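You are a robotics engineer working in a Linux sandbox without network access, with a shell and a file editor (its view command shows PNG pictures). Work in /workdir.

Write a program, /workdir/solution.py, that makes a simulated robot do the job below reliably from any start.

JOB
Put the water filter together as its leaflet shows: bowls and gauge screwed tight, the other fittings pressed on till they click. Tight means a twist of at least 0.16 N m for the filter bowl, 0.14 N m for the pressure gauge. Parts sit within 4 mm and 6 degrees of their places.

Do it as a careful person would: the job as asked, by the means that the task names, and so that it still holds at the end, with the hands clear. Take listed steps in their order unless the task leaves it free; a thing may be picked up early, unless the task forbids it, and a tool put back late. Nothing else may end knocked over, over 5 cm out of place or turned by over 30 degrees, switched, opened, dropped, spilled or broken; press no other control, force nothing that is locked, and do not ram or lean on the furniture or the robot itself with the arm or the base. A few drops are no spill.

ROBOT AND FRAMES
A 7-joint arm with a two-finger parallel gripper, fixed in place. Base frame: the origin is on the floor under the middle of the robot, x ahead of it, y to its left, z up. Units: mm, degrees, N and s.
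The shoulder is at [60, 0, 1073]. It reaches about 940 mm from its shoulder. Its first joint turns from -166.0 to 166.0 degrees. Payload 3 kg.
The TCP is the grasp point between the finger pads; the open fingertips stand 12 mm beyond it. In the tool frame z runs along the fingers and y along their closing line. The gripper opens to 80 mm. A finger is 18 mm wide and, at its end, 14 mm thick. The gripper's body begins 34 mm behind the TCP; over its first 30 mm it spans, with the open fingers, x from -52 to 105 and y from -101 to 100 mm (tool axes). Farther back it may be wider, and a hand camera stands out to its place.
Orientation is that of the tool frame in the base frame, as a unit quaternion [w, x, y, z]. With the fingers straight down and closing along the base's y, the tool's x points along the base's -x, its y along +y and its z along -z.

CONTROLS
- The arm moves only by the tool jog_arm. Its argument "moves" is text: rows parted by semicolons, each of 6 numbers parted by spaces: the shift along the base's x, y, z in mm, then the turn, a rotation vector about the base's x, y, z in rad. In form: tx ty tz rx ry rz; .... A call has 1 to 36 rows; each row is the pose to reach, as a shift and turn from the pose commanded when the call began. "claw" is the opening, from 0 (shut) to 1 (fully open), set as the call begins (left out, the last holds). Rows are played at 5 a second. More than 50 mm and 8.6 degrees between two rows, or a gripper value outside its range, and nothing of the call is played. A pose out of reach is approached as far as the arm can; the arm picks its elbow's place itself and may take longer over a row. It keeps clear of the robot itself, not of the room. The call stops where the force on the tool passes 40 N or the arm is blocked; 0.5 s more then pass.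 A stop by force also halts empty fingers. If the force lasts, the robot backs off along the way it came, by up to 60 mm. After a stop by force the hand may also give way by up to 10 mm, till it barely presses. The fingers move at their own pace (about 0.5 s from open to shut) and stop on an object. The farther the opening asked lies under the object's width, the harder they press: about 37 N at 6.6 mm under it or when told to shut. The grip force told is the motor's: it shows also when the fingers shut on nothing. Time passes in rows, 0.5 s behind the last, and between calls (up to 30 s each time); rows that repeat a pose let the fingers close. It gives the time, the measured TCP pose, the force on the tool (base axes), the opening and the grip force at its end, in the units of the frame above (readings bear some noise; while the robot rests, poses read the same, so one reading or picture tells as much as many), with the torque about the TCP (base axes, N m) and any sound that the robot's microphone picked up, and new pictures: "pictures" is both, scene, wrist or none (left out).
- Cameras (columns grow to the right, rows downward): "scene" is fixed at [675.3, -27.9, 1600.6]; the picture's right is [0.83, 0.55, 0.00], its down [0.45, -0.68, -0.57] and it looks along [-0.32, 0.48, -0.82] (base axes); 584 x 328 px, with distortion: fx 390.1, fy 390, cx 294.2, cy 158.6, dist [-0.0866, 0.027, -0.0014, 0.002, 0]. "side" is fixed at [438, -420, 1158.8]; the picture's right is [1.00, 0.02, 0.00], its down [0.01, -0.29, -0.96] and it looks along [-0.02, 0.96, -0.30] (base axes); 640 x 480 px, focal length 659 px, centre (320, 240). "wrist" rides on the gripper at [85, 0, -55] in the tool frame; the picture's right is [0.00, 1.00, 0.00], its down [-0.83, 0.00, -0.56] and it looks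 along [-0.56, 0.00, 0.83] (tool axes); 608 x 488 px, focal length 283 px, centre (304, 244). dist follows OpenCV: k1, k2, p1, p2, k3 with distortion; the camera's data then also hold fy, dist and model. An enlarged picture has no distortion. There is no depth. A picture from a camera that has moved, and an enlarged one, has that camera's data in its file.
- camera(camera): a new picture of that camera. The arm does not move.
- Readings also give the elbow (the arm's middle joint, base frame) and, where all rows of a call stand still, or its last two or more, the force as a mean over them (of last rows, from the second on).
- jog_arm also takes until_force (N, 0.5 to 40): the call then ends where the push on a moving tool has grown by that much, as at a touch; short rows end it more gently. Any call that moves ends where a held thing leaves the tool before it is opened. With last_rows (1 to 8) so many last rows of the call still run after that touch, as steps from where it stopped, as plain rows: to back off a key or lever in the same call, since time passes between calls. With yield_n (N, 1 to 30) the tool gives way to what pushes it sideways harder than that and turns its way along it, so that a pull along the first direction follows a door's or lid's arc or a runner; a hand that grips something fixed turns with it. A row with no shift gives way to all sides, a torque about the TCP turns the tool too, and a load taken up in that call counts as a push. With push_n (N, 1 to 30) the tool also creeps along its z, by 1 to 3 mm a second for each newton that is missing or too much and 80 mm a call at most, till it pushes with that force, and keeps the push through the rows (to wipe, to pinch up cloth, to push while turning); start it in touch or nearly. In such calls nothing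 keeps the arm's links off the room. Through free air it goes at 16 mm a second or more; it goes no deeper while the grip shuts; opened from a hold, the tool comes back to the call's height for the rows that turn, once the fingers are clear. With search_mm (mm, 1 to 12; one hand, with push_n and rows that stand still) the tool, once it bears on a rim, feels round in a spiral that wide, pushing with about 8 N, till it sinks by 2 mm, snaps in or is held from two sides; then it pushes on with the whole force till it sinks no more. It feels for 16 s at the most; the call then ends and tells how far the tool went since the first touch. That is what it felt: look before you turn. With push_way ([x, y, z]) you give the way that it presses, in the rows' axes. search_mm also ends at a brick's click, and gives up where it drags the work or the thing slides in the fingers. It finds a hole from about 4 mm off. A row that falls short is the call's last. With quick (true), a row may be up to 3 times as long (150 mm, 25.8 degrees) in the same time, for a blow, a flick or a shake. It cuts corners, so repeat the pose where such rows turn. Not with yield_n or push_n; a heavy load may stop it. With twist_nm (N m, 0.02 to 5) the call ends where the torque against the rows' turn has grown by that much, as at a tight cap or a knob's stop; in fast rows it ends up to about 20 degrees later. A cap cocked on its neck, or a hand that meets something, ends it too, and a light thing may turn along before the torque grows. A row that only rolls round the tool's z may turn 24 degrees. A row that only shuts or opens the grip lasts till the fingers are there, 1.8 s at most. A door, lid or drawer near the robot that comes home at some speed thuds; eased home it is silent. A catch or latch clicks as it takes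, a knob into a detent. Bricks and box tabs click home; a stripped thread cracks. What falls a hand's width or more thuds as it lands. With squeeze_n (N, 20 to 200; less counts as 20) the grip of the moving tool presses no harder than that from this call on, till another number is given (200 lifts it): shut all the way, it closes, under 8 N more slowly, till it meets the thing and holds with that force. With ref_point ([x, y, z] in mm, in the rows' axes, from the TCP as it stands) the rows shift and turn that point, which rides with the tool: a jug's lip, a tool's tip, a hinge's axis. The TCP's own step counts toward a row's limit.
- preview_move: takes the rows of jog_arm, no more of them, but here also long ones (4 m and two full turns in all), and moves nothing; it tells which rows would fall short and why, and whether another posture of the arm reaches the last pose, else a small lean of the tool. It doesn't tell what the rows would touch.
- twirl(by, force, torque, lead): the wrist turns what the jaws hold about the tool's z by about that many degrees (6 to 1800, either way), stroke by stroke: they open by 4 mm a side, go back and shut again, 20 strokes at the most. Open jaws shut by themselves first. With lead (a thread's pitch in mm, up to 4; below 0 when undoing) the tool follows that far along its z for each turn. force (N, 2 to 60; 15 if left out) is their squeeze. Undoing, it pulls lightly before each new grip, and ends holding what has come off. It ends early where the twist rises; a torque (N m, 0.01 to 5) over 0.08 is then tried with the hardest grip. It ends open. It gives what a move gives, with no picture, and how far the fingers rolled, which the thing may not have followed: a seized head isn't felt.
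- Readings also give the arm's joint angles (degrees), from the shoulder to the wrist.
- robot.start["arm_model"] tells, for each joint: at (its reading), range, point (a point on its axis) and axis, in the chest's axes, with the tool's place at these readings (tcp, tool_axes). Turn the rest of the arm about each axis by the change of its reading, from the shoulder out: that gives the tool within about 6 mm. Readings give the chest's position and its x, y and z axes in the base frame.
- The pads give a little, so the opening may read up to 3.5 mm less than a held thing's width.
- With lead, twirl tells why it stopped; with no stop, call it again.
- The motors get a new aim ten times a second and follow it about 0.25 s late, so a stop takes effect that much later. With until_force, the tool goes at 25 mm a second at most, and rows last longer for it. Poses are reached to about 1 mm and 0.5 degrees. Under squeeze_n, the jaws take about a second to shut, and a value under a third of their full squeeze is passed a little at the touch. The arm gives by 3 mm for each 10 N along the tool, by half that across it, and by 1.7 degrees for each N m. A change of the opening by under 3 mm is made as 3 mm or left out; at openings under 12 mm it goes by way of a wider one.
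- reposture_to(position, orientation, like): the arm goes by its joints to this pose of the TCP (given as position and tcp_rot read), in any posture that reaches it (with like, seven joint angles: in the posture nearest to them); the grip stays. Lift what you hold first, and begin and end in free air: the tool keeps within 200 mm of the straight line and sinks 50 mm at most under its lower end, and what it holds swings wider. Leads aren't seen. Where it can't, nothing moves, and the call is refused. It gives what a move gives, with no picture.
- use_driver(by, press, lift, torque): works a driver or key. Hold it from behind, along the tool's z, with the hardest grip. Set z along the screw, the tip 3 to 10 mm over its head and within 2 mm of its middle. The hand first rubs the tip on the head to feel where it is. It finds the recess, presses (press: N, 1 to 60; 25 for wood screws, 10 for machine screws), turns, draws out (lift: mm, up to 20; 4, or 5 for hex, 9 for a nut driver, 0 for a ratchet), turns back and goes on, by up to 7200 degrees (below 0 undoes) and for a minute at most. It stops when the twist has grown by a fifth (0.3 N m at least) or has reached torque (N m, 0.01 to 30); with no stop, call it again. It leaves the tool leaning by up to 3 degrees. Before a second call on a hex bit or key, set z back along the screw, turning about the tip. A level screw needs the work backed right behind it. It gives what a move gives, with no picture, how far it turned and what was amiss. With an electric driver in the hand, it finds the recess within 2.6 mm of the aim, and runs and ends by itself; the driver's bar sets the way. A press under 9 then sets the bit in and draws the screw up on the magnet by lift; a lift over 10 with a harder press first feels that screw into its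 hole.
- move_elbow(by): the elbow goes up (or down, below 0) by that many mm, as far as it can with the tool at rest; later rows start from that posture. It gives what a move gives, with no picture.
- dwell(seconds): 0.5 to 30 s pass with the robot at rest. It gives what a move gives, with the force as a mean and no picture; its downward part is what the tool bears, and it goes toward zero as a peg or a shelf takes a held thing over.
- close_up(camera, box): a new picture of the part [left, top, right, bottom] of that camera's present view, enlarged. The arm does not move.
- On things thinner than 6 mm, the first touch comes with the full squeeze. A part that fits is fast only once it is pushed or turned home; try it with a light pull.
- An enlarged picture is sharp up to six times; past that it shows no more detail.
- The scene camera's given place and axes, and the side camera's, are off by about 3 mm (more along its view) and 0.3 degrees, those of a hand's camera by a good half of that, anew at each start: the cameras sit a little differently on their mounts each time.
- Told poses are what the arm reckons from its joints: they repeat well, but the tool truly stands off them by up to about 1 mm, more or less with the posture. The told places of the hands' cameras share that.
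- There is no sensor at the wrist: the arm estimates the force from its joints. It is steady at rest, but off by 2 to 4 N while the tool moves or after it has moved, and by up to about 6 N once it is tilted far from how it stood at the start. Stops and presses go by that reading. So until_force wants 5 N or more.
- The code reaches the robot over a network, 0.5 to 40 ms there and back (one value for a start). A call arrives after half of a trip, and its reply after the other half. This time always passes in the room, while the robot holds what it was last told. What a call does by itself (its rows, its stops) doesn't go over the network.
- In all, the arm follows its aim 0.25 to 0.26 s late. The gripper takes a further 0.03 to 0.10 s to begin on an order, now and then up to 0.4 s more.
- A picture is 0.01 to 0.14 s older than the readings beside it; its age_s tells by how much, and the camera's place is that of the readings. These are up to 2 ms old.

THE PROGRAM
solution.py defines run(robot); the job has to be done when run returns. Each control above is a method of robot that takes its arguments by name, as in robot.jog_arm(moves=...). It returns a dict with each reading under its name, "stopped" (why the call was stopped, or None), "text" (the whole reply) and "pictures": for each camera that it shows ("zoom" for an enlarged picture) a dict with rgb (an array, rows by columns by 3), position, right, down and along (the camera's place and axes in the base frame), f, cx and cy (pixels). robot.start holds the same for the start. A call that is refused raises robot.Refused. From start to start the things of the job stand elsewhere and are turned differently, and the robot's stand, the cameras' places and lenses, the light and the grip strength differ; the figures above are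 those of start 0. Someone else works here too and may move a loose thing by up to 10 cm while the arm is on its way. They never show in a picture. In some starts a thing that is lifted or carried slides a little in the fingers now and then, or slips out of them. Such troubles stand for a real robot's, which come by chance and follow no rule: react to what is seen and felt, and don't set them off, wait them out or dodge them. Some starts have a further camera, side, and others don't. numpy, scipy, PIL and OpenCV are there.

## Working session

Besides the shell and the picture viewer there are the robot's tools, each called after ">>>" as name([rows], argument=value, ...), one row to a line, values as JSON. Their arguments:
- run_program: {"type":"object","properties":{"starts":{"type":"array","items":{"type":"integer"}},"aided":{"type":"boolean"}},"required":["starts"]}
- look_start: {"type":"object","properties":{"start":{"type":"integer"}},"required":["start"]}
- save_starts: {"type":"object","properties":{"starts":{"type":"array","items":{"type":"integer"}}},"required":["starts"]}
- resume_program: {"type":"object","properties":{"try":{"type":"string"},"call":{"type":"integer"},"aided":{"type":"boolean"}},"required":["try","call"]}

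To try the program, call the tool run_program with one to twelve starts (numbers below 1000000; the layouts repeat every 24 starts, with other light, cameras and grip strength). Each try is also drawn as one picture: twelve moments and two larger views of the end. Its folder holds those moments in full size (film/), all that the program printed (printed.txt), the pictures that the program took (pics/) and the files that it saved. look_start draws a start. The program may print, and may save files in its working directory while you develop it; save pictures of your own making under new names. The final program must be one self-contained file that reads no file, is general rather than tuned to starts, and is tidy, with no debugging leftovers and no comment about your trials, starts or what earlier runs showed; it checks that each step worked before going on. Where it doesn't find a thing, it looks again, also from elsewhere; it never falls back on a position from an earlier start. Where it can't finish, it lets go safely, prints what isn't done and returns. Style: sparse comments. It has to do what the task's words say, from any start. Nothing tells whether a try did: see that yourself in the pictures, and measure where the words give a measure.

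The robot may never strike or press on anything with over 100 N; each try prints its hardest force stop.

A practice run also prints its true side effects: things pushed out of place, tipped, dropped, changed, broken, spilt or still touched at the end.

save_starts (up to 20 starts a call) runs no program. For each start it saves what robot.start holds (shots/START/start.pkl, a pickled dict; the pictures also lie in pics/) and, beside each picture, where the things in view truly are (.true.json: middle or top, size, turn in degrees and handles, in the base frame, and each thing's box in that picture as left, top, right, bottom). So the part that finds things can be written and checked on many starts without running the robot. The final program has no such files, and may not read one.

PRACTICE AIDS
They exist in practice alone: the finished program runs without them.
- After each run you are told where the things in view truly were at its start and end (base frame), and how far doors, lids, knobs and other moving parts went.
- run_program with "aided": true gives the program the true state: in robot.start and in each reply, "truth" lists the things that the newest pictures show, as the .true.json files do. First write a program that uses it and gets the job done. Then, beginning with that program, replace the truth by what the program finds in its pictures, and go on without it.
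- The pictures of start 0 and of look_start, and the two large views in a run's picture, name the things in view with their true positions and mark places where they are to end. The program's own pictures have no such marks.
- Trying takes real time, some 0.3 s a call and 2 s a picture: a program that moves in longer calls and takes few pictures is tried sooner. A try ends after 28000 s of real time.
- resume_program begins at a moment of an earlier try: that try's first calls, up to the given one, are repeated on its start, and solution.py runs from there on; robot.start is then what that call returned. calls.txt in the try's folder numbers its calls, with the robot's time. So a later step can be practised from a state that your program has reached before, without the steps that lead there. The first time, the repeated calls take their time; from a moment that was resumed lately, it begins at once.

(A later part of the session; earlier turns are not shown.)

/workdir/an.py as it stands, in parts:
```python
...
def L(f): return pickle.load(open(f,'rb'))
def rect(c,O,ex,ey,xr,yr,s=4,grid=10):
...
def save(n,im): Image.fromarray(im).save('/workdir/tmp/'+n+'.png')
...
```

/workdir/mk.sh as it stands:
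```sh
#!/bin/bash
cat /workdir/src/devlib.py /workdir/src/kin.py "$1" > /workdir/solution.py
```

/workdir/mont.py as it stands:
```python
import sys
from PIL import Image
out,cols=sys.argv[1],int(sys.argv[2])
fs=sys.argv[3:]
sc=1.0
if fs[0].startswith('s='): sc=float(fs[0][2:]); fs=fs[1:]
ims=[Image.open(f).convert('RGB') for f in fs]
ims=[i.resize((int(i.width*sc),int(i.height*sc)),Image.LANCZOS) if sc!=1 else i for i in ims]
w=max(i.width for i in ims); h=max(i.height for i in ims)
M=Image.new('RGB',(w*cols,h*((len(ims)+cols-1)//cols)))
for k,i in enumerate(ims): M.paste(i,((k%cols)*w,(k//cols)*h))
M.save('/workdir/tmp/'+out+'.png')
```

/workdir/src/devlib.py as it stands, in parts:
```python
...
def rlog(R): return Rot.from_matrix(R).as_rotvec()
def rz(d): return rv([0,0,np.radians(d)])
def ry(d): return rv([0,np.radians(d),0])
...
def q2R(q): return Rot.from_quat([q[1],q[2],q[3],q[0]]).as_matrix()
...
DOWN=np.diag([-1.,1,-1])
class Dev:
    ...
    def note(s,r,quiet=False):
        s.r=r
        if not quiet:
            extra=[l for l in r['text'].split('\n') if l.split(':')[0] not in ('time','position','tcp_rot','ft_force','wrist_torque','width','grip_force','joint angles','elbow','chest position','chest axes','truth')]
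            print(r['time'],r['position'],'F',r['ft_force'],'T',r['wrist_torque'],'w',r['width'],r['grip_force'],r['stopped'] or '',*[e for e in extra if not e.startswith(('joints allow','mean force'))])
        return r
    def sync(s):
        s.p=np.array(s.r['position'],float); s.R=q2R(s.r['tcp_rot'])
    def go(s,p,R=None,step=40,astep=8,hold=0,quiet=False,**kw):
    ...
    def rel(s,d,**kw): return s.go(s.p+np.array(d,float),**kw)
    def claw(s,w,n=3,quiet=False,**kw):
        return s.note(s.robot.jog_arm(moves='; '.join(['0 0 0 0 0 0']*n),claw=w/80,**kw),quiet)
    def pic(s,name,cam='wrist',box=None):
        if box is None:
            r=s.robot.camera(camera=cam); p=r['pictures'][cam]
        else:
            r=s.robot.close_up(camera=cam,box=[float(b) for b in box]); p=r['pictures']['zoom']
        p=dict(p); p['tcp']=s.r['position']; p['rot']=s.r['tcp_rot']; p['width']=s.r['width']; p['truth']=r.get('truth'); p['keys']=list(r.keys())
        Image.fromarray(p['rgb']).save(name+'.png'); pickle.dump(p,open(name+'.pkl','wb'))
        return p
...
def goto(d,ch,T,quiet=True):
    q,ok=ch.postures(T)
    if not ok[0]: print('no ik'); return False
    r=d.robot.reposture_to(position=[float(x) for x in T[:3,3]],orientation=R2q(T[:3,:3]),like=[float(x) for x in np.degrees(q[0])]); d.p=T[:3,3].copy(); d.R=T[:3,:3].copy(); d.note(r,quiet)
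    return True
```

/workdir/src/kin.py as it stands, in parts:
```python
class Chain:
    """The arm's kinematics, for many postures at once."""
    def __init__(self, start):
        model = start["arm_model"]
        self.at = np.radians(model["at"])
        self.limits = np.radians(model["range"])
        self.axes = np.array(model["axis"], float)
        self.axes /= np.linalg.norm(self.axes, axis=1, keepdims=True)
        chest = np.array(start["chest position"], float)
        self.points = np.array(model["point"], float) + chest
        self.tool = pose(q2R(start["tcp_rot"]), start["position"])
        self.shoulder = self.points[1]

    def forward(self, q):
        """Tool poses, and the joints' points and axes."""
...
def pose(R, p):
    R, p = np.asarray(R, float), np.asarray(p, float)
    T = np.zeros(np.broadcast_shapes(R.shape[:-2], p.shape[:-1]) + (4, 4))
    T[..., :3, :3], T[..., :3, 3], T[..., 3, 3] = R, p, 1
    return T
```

>>> resume_program(try="011_start27", call=19, aided=true)

```text
start 27: the program ran to its end; ended at 120 s after 23 calls; force stops 0; side effects: none; picture: runs/012_start27/film.png
truly, at the start (base frame, mm): filter base middle [467.0, 596.0, 770.0], turned -48.0 degrees; cartridge seal middle [353.0, 790.0, 736.0], turned 53.0 degrees; sediment cartridge middle [328.0, 544.0, 777.0], turned -52.0 degrees; cartridge seal middle [298.0, 668.0, 736.0], turned -164.0 degrees; carbon cartridge middle [511.0, 766.0, 777.0], turned -124.0 degrees; cartridge seal middle [292.0, 484.0, 736.0], turned 152.0 degrees; ceramic cartridge middle [239.0, 706.0, 777.0], turned -136.0 degrees; filter bowl middle [699.0, 540.0, 758.0], turned 121.0 degrees; filter bowl middle [666.0, 398.0, 758.0], turned -64.0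 degrees; filter bowl middle [604.0, 323.0, 796.0], turned 38.0 degrees; inlet elbow middle [251.0, 598.0, 740.0], turned -63.0 degrees; pressure gauge middle [165.0, 592.0, 744.0], turned 99.0 degrees; drain cap middle [538.0, 418.0, 740.0], turned 50.0 degrees; tap knob middle [354.0, 443.0, 742.0], turned -99.0 degrees; filter spout middle [475.0, 310.0, 815.0], turned -59.0 degrees; spout holder middle [473.0, 313.0, 743.0], turned -59.0 degrees
truly, at the end (base frame, mm): filter base middle [475.0, 618.0, 770.0], turned -73.0 degrees; cartridge seal middle [353.0, 790.0, 736.0], turned 53.0 degrees; sediment cartridge middle [328.0, 544.0, 777.0], turned -52.0 degrees; cartridge seal middle [298.0, 668.0, 736.0], turned -164.0 degrees; carbon cartridge middle [518.0, 769.0, 777.0], turned -121.0 degrees; cartridge seal middle [292.0, 484.0, 736.0], turned 152.0 degrees; ceramic cartridge middle [239.0, 706.0, 777.0], turned -136.0 degrees; filter bowl middle [699.0, 540.0, 758.0], turned 121.0 degrees; filter bowl middle [666.0, 398.0, 758.0], turned -64.0 degrees; filter bowl middle [500.0, 625.0, 828.0], turned 13.0 degrees; inlet elbow middle [251.0, 598.0, 740.0], turned -63.0 degrees; pressure gauge middle [165.0, 592.0, 744.0], turned 99.0 degrees; drain cap middle [538.0, 418.0, 740.0], turned 50.0 degrees; tap knob middle [354.0, 443.0, 742.0], turned -99.0 degrees; filter spout middle [475.0, 310.0, 815.0], turned -59.0 degrees; water filter leaflet middle [701.0, 790.0, 863.0], turned -48.0 degrees
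94.8 [486.3, 613.5, 875.3] F [0.7, 1.8, -1.0] T [-0.26, 0.15, 0.09] w 56.6 41.2 
0 [-0.1 -0.1  0. ] [-0.26, 0.15, 0.08] [0.7, 1.7, -1.0] []
2 [ 0.  -0.2 -1.3] [-0.36, -0.02, 0.23] [1.0, 1.5, -0.8] []
4 [-0.  -0.2 -3.6] [-0.41, 0.08, 0.3] [1.1, 1.8, -1.4] []
6 [ 0.  -0.1 -5.4] [-0.29, 0.04, 0.28] [1.1, 2.1, -1.3] []
8 [ 0.  -0.1 -7.5] [-0.25, 0.08, 0.25] [0.4, 2.0, -1.8] []
10 [ 0.1 -0.3 -8.2] [-0.07, -0.08, 0.94] [0.8, 0.5, -1.3] []
12 [  0.3  -0.6 -10.6] [-0.09, -0.27, 0.9] [1.2, -2.9, -1.4] []
14 [  0.3  -0.6 -12.5] [-0.1, -0.49, 0.83] [1.4, -4.5, -0.5] []
16 [  0.3  -0.7 -14.2] [0.08, -0.42, 0.85] [1.4, -3.0, -1.1] []
20 [  0.1  -0.6 -18.9] [-0.07, -0.2, 0.69] [0.0, -5.8, -1.1] []
24 [  0.1  -0.7 -22.2] [-0.04, -0.62, 0.78] [0.3, -2.0, -2.4] []
28 [  0.1  -0.6 -26.5] [-0.1, -0.54, 0.87] [-1.3, 1.9, -2.5] []
32 [  0.   -0.7 -30.2] [-0.43, -0.23, 0.94] [0.9, 3.3, -1.7] []
36 [  0.3  -0.7 -34.5] [-0.09, -0.5, 0.74] [-0.3, 0.6, -0.5] []
40 [  0.2  -0.7 -38.5] [-0.32, -0.74, 0.67] [1.4, 5.2, -0.7] []
50 [  0.2  -0.8 -48.7] [-0.37, -0.85, 0.59] [-1.3, 3.8, -0.2] []
60 [  0.1  -0.8 -59.1] [-0.21, -0.33, 0.38] [-0.5, 4.0, -1.1] []
70 [ -0.2  -0.4 -69.7] [-0.51, -0.22, 0.22] [-4.0, 4.2, -0.5] []
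80 [ -0.1  -0.3 -79.5] [-0.49, -0.32, 0.2] [-1.0, 8.1, 0.6] []
dict_keys(['stopped', 'text', 'time', 'position', 'tcp_rot', 'ft_force', 'mean force', 'wrist_torque', 'width', 'grip_force', 'joint angles', 'elbow', "joints allow a turn about the tool's z of", 'chest position', 'chest axes', 'truth', 'pictures'])
119.3 [485.3, 615.2, 874.2] F [-0.5, 2.1, 0.8] T [-0.22, -0.14, -0.15] w 79.9 0.0
```

```bash
cd /workdir; cat > src/e8.py <<'E'
B=np.array([467,596.4,762]); Rb=rz(-48)
def pick(d,ch,T,w,up=120):
    T0=T.copy(); T0[2,3]+=up
    goto(d,ch,T0); d.claw(w,quiet=True)
    d.go(T[:3,3]+[0,0,20],T[:3,:3],quiet=True); d.go(T[:3,3],step=8,hold=1,quiet=True)
    d.claw(0,n=5); d.rel([0,0,up],hold=2,quiet=True)
def run(robot):
    d=Dev(robot); ch=Chain(robot.start); side=robot.start['pictures'].get('side')
    d.rel([0,0,120],quiet=True)
    R=rz(42)@ry(-25)@DOWN
    pick(d,ch,pose(R,[165,592,749]),50,220)
    d.pic('gheld',box=[204,270,404,430])
    t=B+Rb@[-52,-42,0]
    R0=rz(25)@R
    goto(d,ch,pose(R0,t+[0,0,200]))
    d.go(t+[0,0,45],R0,hold=2)
    d.pic('gh')
    d.go(t+[0,0,15],step=4,until_force=6)
    d.pic('gs','zoom' if 0 else 'wrist')
    d.rel([0,0,0],hold=5,push_n=8,push_way=[0,0,-1])
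    for k in range(16):
        d.p[:2]=t[:2]
        r=d.go(d.p,rz(-50)@R0,astep=5,twist_nm=0.25,push_n=5,push_way=[0,0,-1],claw=0)
        if r['stopped']: break
        d.claw(38,quiet=True); d.go(d.p,R0,quiet=True); d.claw(0,n=4,quiet=True)
    d.pic('ge')
    p=d.p.copy(); R1=d.R.copy()
    for a in [0,2,4,6,8,10,12]:
        r=d.go(p,rz(-a)@R1,hold=2,quiet=True)
        print(a,np.round(np.degrees(rlog(q2R(r['tcp_rot'])@R1.T)),1),r['wrist_torque'],r['ft_force'],[l for l in r['text'].split('\n') if 'sound' in l or 'hear' in l])
    d.claw(40,quiet=True); d.go(d.p,R); d.rel([0,0,220],quiet=True)
    for nm,p,x in (('knob',[354,443,746],52),('cap',[538,418,745],0)):
        print(nm)
        pick(d,ch,pose(rz(42)@ry(-20)@DOWN,p),50,220)
        d.pic(nm+'held',box=[204,270,404,430])
        t=B+Rb@[x,-42,0]
        goto(d,ch,pose(rz(42)@ry(-20)@DOWN,t+[0,0,200]))
        d.go(t+[0,0,45],hold=2)
        d.pic(nm+'h')
        d.go(t+[0,0,10],step=4,until_force=6)
        for f in (8,14,20,30):
            d.rel([0,0,0],hold=7,push_n=f,push_way=[0,0,-1])
        d.pic(nm+'e')
        d.rel([0,0,4],step=1,hold=1,until_force=8)
        d.claw(40,quiet=True); d.rel([0,0,200],quiet=True)
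    d.pic('end')
E
./mk.sh src/e8.py
```

```text
(no output)
```

>>> resume_program(try="011_start27", call=19, aided=true)

```text
start 27: the program crashed; ended at 94 s after 2 calls; force stops 0; side effects: none; picture: runs/013_start27/film.png
truly, at the start (base frame, mm): filter base middle [467.0, 596.0, 770.0], turned -48.0 degrees; cartridge seal middle [353.0, 790.0, 736.0], turned 53.0 degrees; sediment cartridge middle [328.0, 544.0, 777.0], turned -52.0 degrees; cartridge seal middle [298.0, 668.0, 736.0], turned -164.0 degrees; carbon cartridge middle [511.0, 766.0, 777.0], turned -124.0 degrees; cartridge seal middle [292.0, 484.0, 736.0], turned 152.0 degrees; ceramic cartridge middle [239.0, 706.0, 777.0], turned -136.0 degrees; filter bowl middle [699.0, 540.0, 758.0], turned 121.0 degrees; filter bowl middle [666.0, 398.0, 758.0], turned -64.0 degrees; filter bowl middle [604.0, 323.0, 796.0], turned 38.0 degrees; inlet elbow middle [251.0, 598.0, 740.0], turned -63.0 degrees; pressure gauge middle [165.0, 592.0, 744.0], turned 99.0 degrees; drain cap middle [538.0, 418.0, 740.0], turned 50.0 degrees; tap knob middle [354.0, 443.0, 742.0], turned -99.0 degrees; filter spout middle [475.0, 310.0, 815.0], turned -59.0 degrees; spout holder middle [473.0, 313.0, 743.0], turned -59.0 degrees
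truly, at the end (base frame, mm): filter base middle [467.0, 596.0, 770.0], turned -48.0 degrees; cartridge seal middle [353.0, 790.0, 736.0], turned 53.0 degrees; sediment cartridge middle [328.0, 544.0, 777.0], turned -52.0 degrees; cartridge seal middle [298.0, 668.0, 736.0], turned -164.0 degrees; carbon cartridge middle [511.0, 766.0, 777.0], turned -124.0 degrees; cartridge seal middle [292.0, 484.0, 736.0], turned 152.0 degrees; ceramic cartridge middle [239.0, 706.0, 777.0], turned -136.0 degrees; filter bowl middle [699.0, 540.0, 758.0], turned 121.0 degrees; filter bowl middle [666.0, 398.0, 758.0], turned -64.0 degrees; filter bowl middle [486.0, 614.0, 828.0], turned 45.0 degrees; inlet elbow middle [251.0, 598.0, 740.0], turned -63.0 degrees; pressure gauge middle [165.0, 592.0, 744.0], turned 99.0 degrees; drain cap middle [538.0, 418.0, 740.0], turned 50.0 degrees; tap knob middle [354.0, 443.0, 742.0], turned -99.0 degrees; filter spout middle [475.0, 310.0, 815.0], turned -59.0 degrees; water filter leaflet middle [701.0, 790.0, 863.0], turned -48.0 degrees
Traceback (most recent call last):
  File "solution.py", line 144, in run
    pick(d,ch,pose(R,[165,592,749]),50,220)
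    ~~~~^^^^^^^^^^^^^^^^^^^^^^^^^^^^^^^^^^^
  File "solution.py", line 137, in pick
    goto(d,ch,T0); d.claw(w,quiet=True)
    ~~~~^^^^^^^^^
  File "solution.py", line 64, in goto
    r=d.robot.reposture_to(position=[float(x) for x in T[:3,3]],orientation=R2q(T[:3,:3]),like=[float(x) for x in np.degrees(q[0])]); d.p=T[:3,3].copy(); d.R=T[:3,:3].copy(); d.note(r,quiet)
Refused: it found no way there; nothing moved
```

```bash
cd /workdir; python3 - <<'E'
s=open('src/kin.py').read()
s=s.replace('''        self.tool = pose(q2R(start["tcp_rot"]), start["position"])
''','''        self.tool = np.eye(4)
        chain = self.forward(np.radians(start["joint angles"]))[0][0]
        self.tool = np.linalg.inv(chain) @ pose(q2R(start["tcp_rot"]), start["position"])
''')
open('src/kin.py','w').write(s)
E
./mk.sh src/e8.py
```

```text
(no output)
```

>>> resume_program(try="011_start27", call=19, aided=true)

```text
start 27: the program ran to its end; ended at 222 s after 81 calls; force stops 1, the hardest at 40 N; side effects: none; picture: runs/014_start27/film.png
truly, at the start (base frame, mm): filter base middle [467.0, 596.0, 770.0], turned -48.0 degrees; cartridge seal middle [353.0, 790.0, 736.0], turned 53.0 degrees; sediment cartridge middle [328.0, 544.0, 777.0], turned -52.0 degrees; cartridge seal middle [298.0, 668.0, 736.0], turned -164.0 degrees; carbon cartridge middle [511.0, 766.0, 777.0], turned -124.0 degrees; cartridge seal middle [292.0, 484.0, 736.0], turned 152.0 degrees; ceramic cartridge middle [239.0, 706.0, 777.0], turned -136.0 degrees; filter bowl middle [699.0, 540.0, 758.0], turned 121.0 degrees; filter bowl middle [666.0, 398.0, 758.0], turned -64.0 degrees; filter bowl middle [604.0, 323.0, 796.0], turned 38.0 degrees; inlet elbow middle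 [251.0, 598.0, 740.0], turned -63.0 degrees; pressure gauge middle [165.0, 592.0, 744.0], turned 99.0 degrees; drain cap middle [538.0, 418.0, 740.0], turned 50.0 degrees; tap knob middle [354.0, 443.0, 742.0], turned -99.0 degrees; filter spout middle [475.0, 310.0, 815.0], turned -59.0 degrees; spout holder middle [473.0, 313.0, 743.0], turned -59.0 degrees
truly, at the end (base frame, mm): filter base middle [467.0, 596.0, 770.0], turned -48.0 degrees; cartridge seal middle [353.0, 790.0, 736.0], turned 53.0 degrees; sediment cartridge middle [308.0, 581.0, 749.0], turned -164.0 degrees; cartridge seal middle [298.0, 668.0, 736.0], turned -164.0 degrees; carbon cartridge middle [511.0, 766.0, 777.0], turned -124.0 degrees; cartridge seal middle [292.0, 484.0, 736.0], turned 152.0 degrees; ceramic cartridge middle [239.0, 706.0, 777.0], turned -136.0 degrees; filter bowl middle [699.0, 540.0, 758.0], turned 121.0 degrees; filter bowl middle [666.0, 398.0, 758.0], turned -64.0 degrees; filter bowl middle [486.0, 614.0, 828.0], turned 46.0 degrees; inlet elbow middle [249.0, 612.0, 740.0], turned -51.0 degrees; pressure gauge middle [401.0, 607.0, 781.0], turned -111.0 degrees; drain cap middle [435.0, 568.0, 772.0], turned 48.0 degrees; tap knob middle [470.0, 529.0, 774.0], turned -99.0 degrees; filter spout middle [480.0, 302.0, 814.0], turned -56.0 degrees; spout holder middle [477.0, 305.0, 743.0], turned -59.0 degrees
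[0.3, 1.7, -1.5] []
10 [ -0.   0. -10.] [-0.32, -0.06, -0.03] [1.3, 2.3, -1.3] []
12 [  0.1  -0.  -11.8] [-0.32, -0.11, -0.04] [1.4, 1.7, -1.0] []
158.3 [400.5, 607.9, 777.2] F [-0.5, 2.3, 0.0] T [-0.3, -0.09, 0.09] w 40.0 0.0 
knob
167.6 [353.7, 442.9, 746.3] F [2.6, 2.9, 0.4] T [-0.39, 0.16, 0.15] w 30.0 40.9 
173.2 [470.4, 529.4, 807.3] F [-0.6, 2.8, 0.9] T [-0.28, -0.1, -0.12] w 30.0 41.2 
175.3 [470.7, 529.6, 789.3] F [-1.0, 2.2, -1.4] T [-0.27, -0.21, 0.0] w 30.0 40.9 stopped in row 7: the force on the tool changed by as much as was asked; the commanded pose now lies on the row's line, as far along as the tool got stopped in row 7: the force on the tool changed by as much as was asked; the commanded pose now lies on the row's line, as far along as the tool got
177.4 [470.2, 529.4, 779.9] F [-3.4, -2.7, 8.2] T [-0.04, -0.24, 0.04] w 30.0 40.5 
179.6 [470.2, 529.5, 779.7] F [-4.5, -4.2, 13.0] T [-0.06, -0.23, 0.04] w 30.0 41.2 
181.7 [470.0, 529.3, 778.5] F [-6.8, -7.3, 19.5] T [0.02, -0.34, -0.16] w 30.0 41.3  heard: snap
183.8 [470.0, 529.4, 778.4] F [-8.6, -10.6, 29.7] T [-0.03, -0.27, -0.14] w 30.0 40.5 
185.6 [470.0, 529.4, 778.3] F [-6.9, -8.0, 22.5] T [0.06, -0.3, -0.15] w 30.0 41.1 
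cap
199.6 [537.8, 419.0, 754.0] F [-2.5, 2.3, 16.3] T [-1.75, 0.84, -0.12] w 21.1 41.4  stops so far: 1, the hardest at 40 N
206.5 [435.8, 567.8, 806.9] F [-1.7, 3.0, 0.3] T [-0.39, -0.25, 0.03] w 21.1 41.0  stops so far: 1, the hardest at 40 N
208.2 [436.0, 567.5, 796.6] F [-1.9, 3.6, 0.1] T [-0.24, -0.22, -0.08] w 21.1 41.1 stopped in row 4: the force on the tool changed by as much as was asked; the commanded pose now lies on the row's line, as far along as the tool got stops so far: 1, the hardest at 40 N stopped in row 4: the force on the tool changed by as much as was asked; the commanded pose now lies on the row's line, as far along as the tool got
210.3 [435.5, 568.0, 785.8] F [-2.9, 0.9, 5.0] T [-0.47, -0.23, -0.12] w 21.1 41.0  heard: snap stops so far: 1, the hardest at 40 N
212.4 [435.5, 568.1, 785.8] F [-4.2, -2.1, 13.8] T [-0.48, -0.2, -0.1] w 21.0 40.5  stops so far: 1, the hardest at 40 N
214.6 [435.5, 568.1, 785.7] F [-5.2, -4.4, 19.1] T [-0.43, -0.24, -0.11] w 21.1 41.3  stops so far: 1, the hardest at 40 N
216.7 [435.5, 568.2, 785.4] F [-7.6, -8.9, 29.9] T [-0.45, -0.26, -0.16] w 21.1 40.8  stops so far: 1, the hardest at 40 N
218.4 [435.6, 568.2, 785.3] F [-6.3, -6.1, 22.8] T [-0.39, -0.28, -0.17] w 21.1 40.5  stops so far: 1, the hardest at 40 N
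```

```bash
cd /workdir; r=runs/014_start27; head -34 $r/printed.txt | cut -c1-190; python3 mont.py v 3 s=0.7 $r/gheld.png $r/gh.png $r/ge.png $r/knobheld.png $r/knobe.png $r/end.png
```

```text
103.4 [165.2, 591.8, 749.2] F [1.2, 1.9, -0.4] T [-0.3, 0.04, -0.08] w 30.0 40.3 
110.1 [400.9, 607.0, 806.6] F [0.9, 3.4, -2.0] T [-0.19, -0.16, -0.02] w 30.0 40.9 
112.4 [400.8, 607.4, 786.8] F [-0.1, 2.7, 0.7] T [-0.16, -0.26, 0.05] w 30.0 41.3 stopped in row 8: the force on the tool changed by as much as was asked; the commanded pose now lies on the 
114.3 [400.8, 607.4, 786.7] F [-1.6, 0.4, 7.6] T [-0.23, -0.24, 0.03] w 30.0 40.8 
117.0 [400.9, 607.2, 786.5] F [-1.3, 1.3, 5.1] T [-0.47, -0.18, -0.14] w 30.0 41.1 
125.1 [401.2, 607.1, 784.3] F [-0.2, 1.3, 3.8] T [-0.3, -0.13, -0.12] w 29.7 40.6 
132.9 [401.2, 607.3, 781.7] F [-0.5, -1.1, 7.0] T [-0.34, -0.1, -0.15] w 29.8 41.2 
140.8 [400.9, 607.0, 777.4] F [1.5, -0.1, 4.9] T [-0.52, -0.09, -0.08] w 30.0 41.1 
147.7 [400.9, 607.0, 777.0] F [3.3, 2.3, 0.3] T [-0.21, 0.44, -0.01] w 30.0 41.4 stopped in row 6: the torque grew by the amount asked; the commanded pose is now the measured one stopped in 
0 [0. 0. 0.] [-0.33, -0.07, -0.01] [1.5, 0.6, -0.7] []
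2 [-0.   0.  -1.8] [-0.18, -0.18, -0.07] [0.3, 1.2, -1.2] []
4 [ 0.1 -0.  -4.1] [-0.37, -0.31, 0.05] [0.2, 1.9, -1.0] []
6 [ 0.  -0.  -5.8] [-0.39, -0.15, 0.07] [0.3, 1.7, -1.5] []
8 [-0.1 -0.  -8. ] [-0.27, -0.06, 0.11] [0.3, 1.7, -1.5] []
10 [ -0.   0. -10.] [-0.32, -0.06, -0.03] [1.3, 2.3, -1.3] []
12 [  0.1  -0.  -11.8] [-0.32, -0.11, -0.04] [1.4, 1.7, -1.0] []
158.3 [400.5, 607.9, 777.2] F [-0.5, 2.3, 0.0] T [-0.3, -0.09, 0.09] w 40.0 0.0 
knob
167.6 [353.7, 442.9, 746.3] F [2.6, 2.9, 0.4] T [-0.39, 0.16, 0.15] w 30.0 40.9 
173.2 [470.4, 529.4, 807.3] F [-0.6, 2.8, 0.9] T [-0.28, -0.1, -0.12] w 30.0 41.2 
175.3 [470.7, 529.6, 789.3] F [-1.0, 2.2, -1.4] T [-0.27, -0.21, 0.0] w 30.0 40.9 stopped in row 7: the force on the tool changed by as much as was asked; the commanded pose now lies on the 
177.4 [470.2, 529.4, 779.9] F [-3.4, -2.7, 8.2] T [-0.04, -0.24, 0.04] w 30.0 40.5 
179.6 [470.2, 529.5, 779.7] F [-4.5, -4.2, 13.0] T [-0.06, -0.23, 0.04] w 30.0 41.2 
181.7 [470.0, 529.3, 778.5] F [-6.8, -7.3, 19.5] T [0.02, -0.34, -0.16] w 30.0 41.3  heard: snap
183.8 [470.0, 529.4, 778.4] F [-8.6, -10.6, 29.7] T [-0.03, -0.27, -0.14] w 30.0 40.5 
185.6 [470.0, 529.4, 778.3] F [-6.9, -8.0, 22.5] T [0.06, -0.3, -0.15] w 30.0 41.1 
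cap
199.6 [537.8, 419.0, 754.0] F [-2.5, 2.3, 16.3] T [-1.75, 0.84, -0.12] w 21.1 41.4  stops so far: 1, the hardest at 40 N
206.5 [435.8, 567.8, 806.9] F [-1.7, 3.0, 0.3] T [-0.39, -0.25, 0.03] w 21.1 41.0  stops so far: 1, the hardest at 40 N
208.2 [436.0, 567.5, 796.6] F [-1.9, 3.6, 0.1] T [-0.24, -0.22, -0.08] w 21.1 41.1 stopped in row 4: the force on the tool changed by as much as was asked; the commanded pose now lies on the
210.3 [435.5, 568.0, 785.8] F [-2.9, 0.9, 5.0] T [-0.47, -0.23, -0.12] w 21.1 41.0  heard: snap stops so far: 1, the hardest at 40 N
212.4 [435.5, 568.1, 785.8] F [-4.2, -2.1, 13.8] T [-0.48, -0.2, -0.1] w 21.0 40.5  stops so far: 1, the hardest at 40 N
214.6 [435.5, 568.1, 785.7] F [-5.2, -4.4, 19.1] T [-0.43, -0.24, -0.11] w 21.1 41.3  stops so far: 1, the hardest at 40 N
216.7 [435.5, 568.2, 785.4] F [-7.6, -8.9, 29.9] T [-0.45, -0.26, -0.16] w 21.1 40.8  stops so far: 1, the hardest at 40 N
```

View /workdir/tmp/v.png

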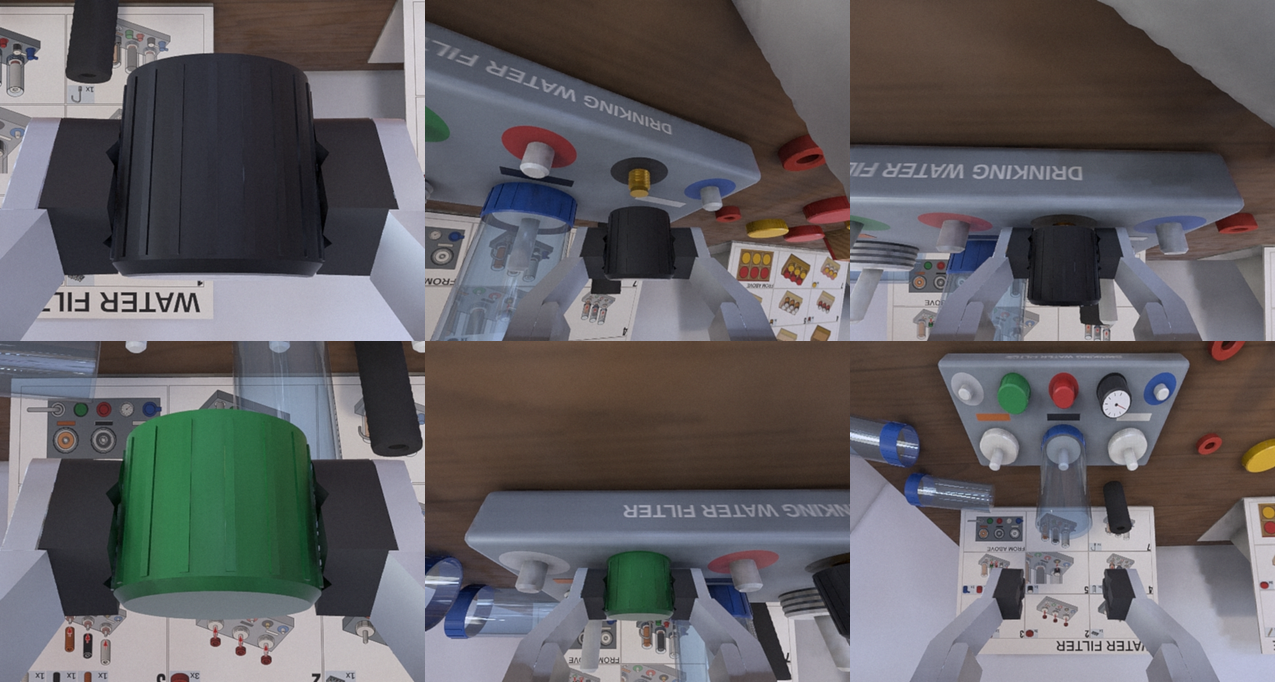

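```bash
cd /workdir
cat > src/e9.py <<'E'
B=np.array([467,596.4,762]); Rb=rz(-48)
def pick(d,ch,T,w,up=120):
    T0=T.copy(); T0[2,3]+=up
    goto(d,ch,T0); d.claw(w,quiet=True)
    d.go(T[:3,3]+[0,0,20],T[:3,:3],quiet=True); d.go(T[:3,3],step=8,hold=1,quiet=True)
    d.claw(0,n=5); d.rel([0,0,up],hold=2,quiet=True)
def tr(p,n): return [(t['centre'],t['yaw'],t['tilt']) for t in p['truth'] if n in t['name']]
def run(robot):
    d=Dev(robot); ch=Chain(robot.start); side=robot.start['pictures'].get('side')
    R=rz(42)@DOWN
    pick(d,ch,pose(R,[165,592,749]),50,220)
    t=B+Rb@[-52,-42,0]
    goto(d,ch,pose(R,t+[0,0,200]))
    d.go(t+[0,0,45],R,hold=2)
    d.go(t+[0,0,15],step=4,until_force=6)
    d.rel([0,0,0],hold=5,push_n=8,push_way=[0,0,-1])
    print(tr(d.pic('g'),'gauge'))
    for k in range(8):
        r=robot.twirl(by=270,force=15,torque=0.2,lead=1.5); print(r['text'].split('\n')[-3:-1],r['position'],r['stopped']); d.note(r,True); d.sync()
        print(tr(d.pic(f't{k}'),'gauge'))
        if 'twist' in r['text']: break
    d.claw(0,n=6)
    R0=d.R.copy(); p=d.p.copy()
    for a in [0,2,4,6,8,10,12,14,16,20,24,28]:
        r=d.go(p,rz(-a)@R0,hold=2,quiet=True)
        print(a,np.round(np.degrees(rlog(q2R(r['tcp_rot'])@R0.T))[2],1),r['wrist_torque'][2],[l for l in r['text'].split('\n') if 'hear' in l],end=' | ')
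    d.claw(45,quiet=True); d.rel([0,0,220],quiet=True)
    p=d.pic('g2'); print(tr(p,'gauge'),tr(p,'base'))
    c=np.array([475,310,0])-rz(-59)@[29.5-1.5,0,0]+[0,0,741+118]
    pick(d,ch,pose(rz(-59+180)@DOWN,c),40,130)
    d.pic('sheld')
    b=[t for t in p['truth'] if 'base' in t['name']][0]
    t=np.array([*b['centre'][:2],762])+rz(b['yaw'])@[104+1.5,-42,0]
    R=rz(b['yaw']+180)@DOWN
    goto(d,ch,pose(R,t+[0,0,240]))
    d.go(t+[0,0,145],R,hold=2); d.pic('sh')
    d.go(t+[0,0,110],step=4,until_force=6)
    for f in (8,14,20,30):
        d.rel([0,0,0],hold=7,push_n=f,push_way=[0,0,-1])
    d.claw(30,quiet=True); d.rel([0,0,100],quiet=True)
    print(tr(d.pic('end'),'spout'))
E
./mk.sh src/e9.py
```

```text
(no output)
```

>>> run_program(starts=[27], aided=true)

```text
start 27: the program ran to its end; ended at 165 s after 53 calls; force stops 0; side effects: none; picture: runs/015_start27/film.png
truly, at the start (base frame, mm): filter base middle [467.0, 596.0, 770.0], turned -48.0 degrees; cartridge seal middle [353.0, 790.0, 736.0], turned 53.0 degrees; sediment cartridge middle [328.0, 544.0, 777.0], turned -52.0 degrees; cartridge seal middle [298.0, 668.0, 736.0], turned -164.0 degrees; carbon cartridge middle [511.0, 766.0, 777.0], turned -124.0 degrees; cartridge seal middle [292.0, 484.0, 736.0], turned 152.0 degrees; ceramic cartridge middle [239.0, 706.0, 777.0], turned -136.0 degrees; filter bowl middle [699.0, 540.0, 758.0], turned 121.0 degrees; filter bowl middle [666.0, 398.0, 758.0], turned -64.0 degrees; filter bowl middle [604.0, 323.0, 796.0], turned 38.0 degrees; inlet elbow middle [251.0, 598.0, 740.0], turned -63.0 degrees; pressure gauge middle [165.0, 592.0, 744.0], turned 99.0 degrees; drain cap middle [538.0, 418.0, 740.0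], turned 50.0 degrees; tap knob middle [354.0, 443.0, 742.0], turned -99.0 degrees; filter spout middle [475.0, 310.0, 815.0], turned -59.0 degrees; spout holder middle [473.0, 313.0, 743.0], turned -59.0 degrees
truly, at the end (base frame, mm): filter base middle [467.0, 596.0, 770.0], turned -48.0 degrees; cartridge seal middle [353.0, 790.0, 736.0], turned 53.0 degrees; sediment cartridge middle [270.0, 535.0, 749.0], turned -123.0 degrees; cartridge seal middle [298.0, 668.0, 736.0], turned -164.0 degrees; carbon cartridge middle [511.0, 766.0, 777.0], turned -124.0 degrees; cartridge seal middle [291.0, 483.0, 736.0], turned 152.0 degrees; ceramic cartridge middle [239.0, 706.0, 777.0], turned -136.0 degrees; filter bowl middle [699.0, 540.0, 758.0], turned 121.0 degrees; filter bowl middle [666.0, 398.0, 758.0], turned -64.0 degrees; filter bowl middle [604.0, 323.0, 796.0], turned 38.0 degrees; inlet elbow middle [250.0, 623.0, 740.0], turned -63.0 degrees; pressure gauge middle [401.0, 607.0, 776.0], turned 99.0 degrees; drain cap middle [538.0, 418.0, 740.0], turned 50.0 degrees; tap knob middle [354.0, 443.0, 742.0], turned -99.0 degrees; filter spout middle [525.0, 469.0, 836.0], turned -48.0 degrees; spout holder middle [473.0, 313.0, 743.0], turned -59.0 degrees
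 F [-0.2, 1.1, 0.8] T [-0.13, 0.01, 0.1] w 30.0 41.3 
16.9 [400.8, 607.0, 786.9] F [-0.8, 1.0, 1.2] T [-0.17, -0.11, 0.08] w 30.0 41.3 stopped in row 8: the force on the tool changed by as much as was asked; the commanded pose now lies on the row's line, as far along as the tool got stopped in row 8: the force on the tool changed by as much as was asked; the commanded pose now lies on the row's line, as far along as the tool got
18.7 [400.8, 607.0, 786.9] F [-2.5, -2.1, 8.6] T [-0.23, -0.08, 0.08] w 30.0 40.6 
[([401.0, 607.0, 782.0], 99.0, 0)]
['chest axes: [[1.0, 0.0, 0.0], [0.0, 1.0, 0.0], [0.0, 0.0, 1.0]]', 'fingers rolled: 270.0'] [401.1, 606.7, 786.0] None
[([401.0, 607.0, 780.0], -171.0, 0)]
['chest axes: [[1.0, 0.0, 0.0], [0.0, 1.0, 0.0], [0.0, 0.0, 1.0]]', 'fingers rolled: 270.0'] [401.1, 607.3, 785.0] None
[([401.0, 607.0, 779.0], -81.0, 0)]
['chest axes: [[1.0, 0.0, 0.0], [0.0, 1.0, 0.0], [0.0, 0.0, 1.0]]', 'fingers rolled: 270.0'] [401.3, 606.7, 784.0] None
[([401.0, 607.0, 778.0], 10.0, 0)]
['fingers rolled: 230.0', 'strokes: 4'] [400.6, 606.4, 782.5] the twist at the wrist rose to the torque asked for
[([400.0, 607.0, 776.0], 106.0, 0)]
119.7 [400.6, 606.4, 782.5] F [-0.7, 1.7, 1.0] T [-0.21, 0.03, 0.04] w 29.5 41.2 
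0 0.0 0.04 [] | 2 -1.8 0.27 [] | 4 -3.7 0.24 [] | 6 -5.7 0.19 [] | 8 -7.5 0.35 [] | 10 -9.0 0.53 [] | 12 -10.8 0.75 [] | 14 -12.7 0.91 [] | 16 -14.6 0.91 [] | 20 -18.8 0.75 [] | 24 -23.1 0.53 [] | 28 -27.0 0.58 [] | [([400.0, 607.0, 776.0], 99.0, 0)] [([467.0, 596.0, 770.0], -48.0, 0)]
144.9 [460.5, 334.3, 859.4] F [-0.8, 3.3, -0.1] T [-0.31, -0.14, 0.14] w 9.9 40.8 
150.1 [506.3, 489.4, 906.7] F [-1.3, 0.8, -1.5] T [-0.16, -0.09, -0.11] w 9.9 41.0 
152.7 [506.8, 490.2, 881.5] F [-1.4, 0.7, 1.2] T [-0.15, -0.27, 0.14] w 9.9 41.2 stopped in row 9: the force on the tool changed by as much as was asked; the commanded pose now lies on the row's line, as far along as the tool got stopped in row 9: the force on the tool changed by as much as was asked; the commanded pose now lies on the row's line, as far along as the tool got
154.8 [506.5, 490.0, 880.6] F [-1.3, 1.5, 6.3] T [-0.22, -0.16, 0.12] w 9.9 41.1 
156.9 [505.4, 490.8, 879.5] F [-4.8, 0.8, 12.9] T [-0.34, -0.28, 0.04] w 9.9 40.6  heard: snap
159.1 [505.4, 490.8, 879.5] F [-7.0, -1.8, 20.2] T [-0.32, -0.25, 0.03] w 9.9 41.0 
161.2 [505.5, 490.9, 879.5] F [-9.9, -5.1, 29.4] T [-0.32, -0.22, 0.04] w 9.9 41.1 
[([525.0, 469.0, 836.0], -48.0, 0), ([473.0, 313.0, 743.0], -59.0, 0)]
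```

```bash
cd /workdir; r=$(ls -d runs/*_start27 | tail -1); cut -c1-420 $r/printed.txt | sed 's/stopped in row.*//' ; python3 mont.py v 3 s=0.7 $r/sheld.png $r/sh.png $r/end.png
```

```text
8.1 [164.7, 592.2, 749.4] F [0.8, 0.9, -1.3] T [-0.07, 0.12, 0.15] w 30.0 41.3 
14.9 [401.0, 606.8, 806.8] F [-0.2, 1.1, 0.8] T [-0.13, 0.01, 0.1] w 30.0 41.3 
16.9 [400.8, 607.0, 786.9] F [-0.8, 1.0, 1.2] T [-0.17, -0.11, 0.08] w 30.0 41.3 
18.7 [400.8, 607.0, 786.9] F [-2.5, -2.1, 8.6] T [-0.23, -0.08, 0.08] w 30.0 40.6 
[([401.0, 607.0, 782.0], 99.0, 0)]
['chest axes: [[1.0, 0.0, 0.0], [0.0, 1.0, 0.0], [0.0, 0.0, 1.0]]', 'fingers rolled: 270.0'] [401.1, 606.7, 786.0] None
[([401.0, 607.0, 780.0], -171.0, 0)]
['chest axes: [[1.0, 0.0, 0.0], [0.0, 1.0, 0.0], [0.0, 0.0, 1.0]]', 'fingers rolled: 270.0'] [401.1, 607.3, 785.0] None
[([401.0, 607.0, 779.0], -81.0, 0)]
['chest axes: [[1.0, 0.0, 0.0], [0.0, 1.0, 0.0], [0.0, 0.0, 1.0]]', 'fingers rolled: 270.0'] [401.3, 606.7, 784.0] None
[([401.0, 607.0, 778.0], 10.0, 0)]
['fingers rolled: 230.0', 'strokes: 4'] [400.6, 606.4, 782.5] the twist at the wrist rose to the torque asked for
[([400.0, 607.0, 776.0], 106.0, 0)]
119.7 [400.6, 606.4, 782.5] F [-0.7, 1.7, 1.0] T [-0.21, 0.03, 0.04] w 29.5 41.2 
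0 0.0 0.04 [] | 2 -1.8 0.27 [] | 4 -3.7 0.24 [] | 6 -5.7 0.19 [] | 8 -7.5 0.35 [] | 10 -9.0 0.53 [] | 12 -10.8 0.75 [] | 14 -12.7 0.91 [] | 16 -14.6 0.91 [] | 20 -18.8 0.75 [] | 24 -23.1 0.53 [] | 28 -27.0 0.58 [] | [([400.0, 607.0, 776.0], 99.0, 0)] [([467.0, 596.0, 770.0], -48.0, 0)]
144.9 [460.5, 334.3, 859.4] F [-0.8, 3.3, -0.1] T [-0.31, -0.14, 0.14] w 9.9 40.8 
150.1 [506.3, 489.4, 906.7] F [-1.3, 0.8, -1.5] T [-0.16, -0.09, -0.11] w 9.9 41.0 
152.7 [506.8, 490.2, 881.5] F [-1.4, 0.7, 1.2] T [-0.15, -0.27, 0.14] w 9.9 41.2 
154.8 [506.5, 490.0, 880.6] F [-1.3, 1.5, 6.3] T [-0.22, -0.16, 0.12] w 9.9 41.1 
156.9 [505.4, 490.8, 879.5] F [-4.8, 0.8, 12.9] T [-0.34, -0.28, 0.04] w 9.9 40.6  heard: snap
159.1 [505.4, 490.8, 879.5] F [-7.0, -1.8, 20.2] T [-0.32, -0.25, 0.03] w 9.9 41.0 
161.2 [505.5, 490.9, 879.5] F [-9.9, -5.1, 29.4] T [-0.32, -0.22, 0.04] w 9.9 41.1 
[([525.0, 469.0, 836.0], -48.0, 0), ([473.0, 313.0, 743.0], -59.0, 0)]
```

```bash
cd /workdir
ls runs/003_start0 runs/005_start0 runs/006_start0 runs/007_start0 | head -80; cat runs/005_start0/solution.py | tail -25
```

```text
runs/003_start0:
base.png
calls.txt
elbow.png
film
film.png
l1.png
l2.png
l3.png
l4.png
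leaf.png
pics
printed.txt
solution.py
spout.png

runs/005_start0:
base0.pkl
base0.png
base0z.pkl
base0z.png
base0z0.pkl
base0z0.png
base0z1.pkl
base0z1.png
base0z2.pkl
base0z2.png
base1.pkl
base1.png
base1z.pkl
base1z.png
base1z0.pkl
base1z0.png
base1z1.pkl
base1z1.png
base1z2.pkl
base1z2.png
base2.pkl
base2.png
base2z.pkl
base2z.png
base3.pkl
base3.png
base3z.pkl
base3z.png
calls.txt
film
film.png
hand0.pkl
hand0.png
hand1.pkl
hand1.png
hand2.pkl
hand2.png
hand3.pkl
hand3.png
hand4.pkl
hand4.png
handshut.pkl
handshut.png
pics
printed.txt
solution.py
w30.pkl
w30.png
w30z.pkl
w30z.png
w80.pkl
w80.png
wshut.pkl
wshut.png
wshutz.pkl
wshutz.png

runs/006_start0:
a.pkl
a.png
b.pkl
b.png
c.pkl
    for k,a in enumerate([0,45,90,-45,-90]):
        d.go([430,150,1000],rz(a)@DOWN,hold=1)
        d.pic(f'hand{k}','side',boxat(side,[430,150,1060],150))
    d.go([430,150,1000],DOWN,hold=1)
    d.claw(0)
    d.pic('handshut','side',boxat(side,[430,150,1060],150))
    d.pic('wshut'); d.pic('wshutz',box=[234,300,374,420])
    d.claw(30)
    d.pic('w30'); d.pic('w30z',box=[204,290,404,450])
    d.claw(80)
    d.pic('w80')
    # base from above
    B=np.array([495,502,760.])
    for k,(a,t) in enumerate([(45,0),(45,34),(135,20),(-45,20)]):
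        R=rz(a)@ry(t)@DOWN
        along=R@np.array([-0.5627,0,0.8267])
        cam=B-along*260
        p=cam-R@np.array([85,0,-55.])
        d.go(p,R,hold=1)
        c=d.pic(f'base{k}')
        d.pic(f'base{k}z',box=boxat(c,B,150))
        Rb=rz(-45)
        if k<2:
          for j,x in enumerate([-80,0,80]):
            d.pic(f'base{k}z{j}',box=boxat(c,B+Rb@[x,0,0],80))
```

```bash
cd /workdir; python3 - <<'E'
exec(open('an.py').read())
c=L('runs/005_start0/hand0.pkl'); T=np.array(c['tcp']); R=q2R(c['rot'])
a=rect(c,T,R[:,0],-R[:,2],(-80,130),(-25,180),3)
c=L('runs/005_start0/hand2.pkl'); T=np.array(c['tcp']); R=q2R(c['rot'])
b=rect(c,T,R[:,1],-R[:,2],(-120,120),(-25,180),3)
save('v',np.hstack([a,b]))
E
```

```text
(no output)
```

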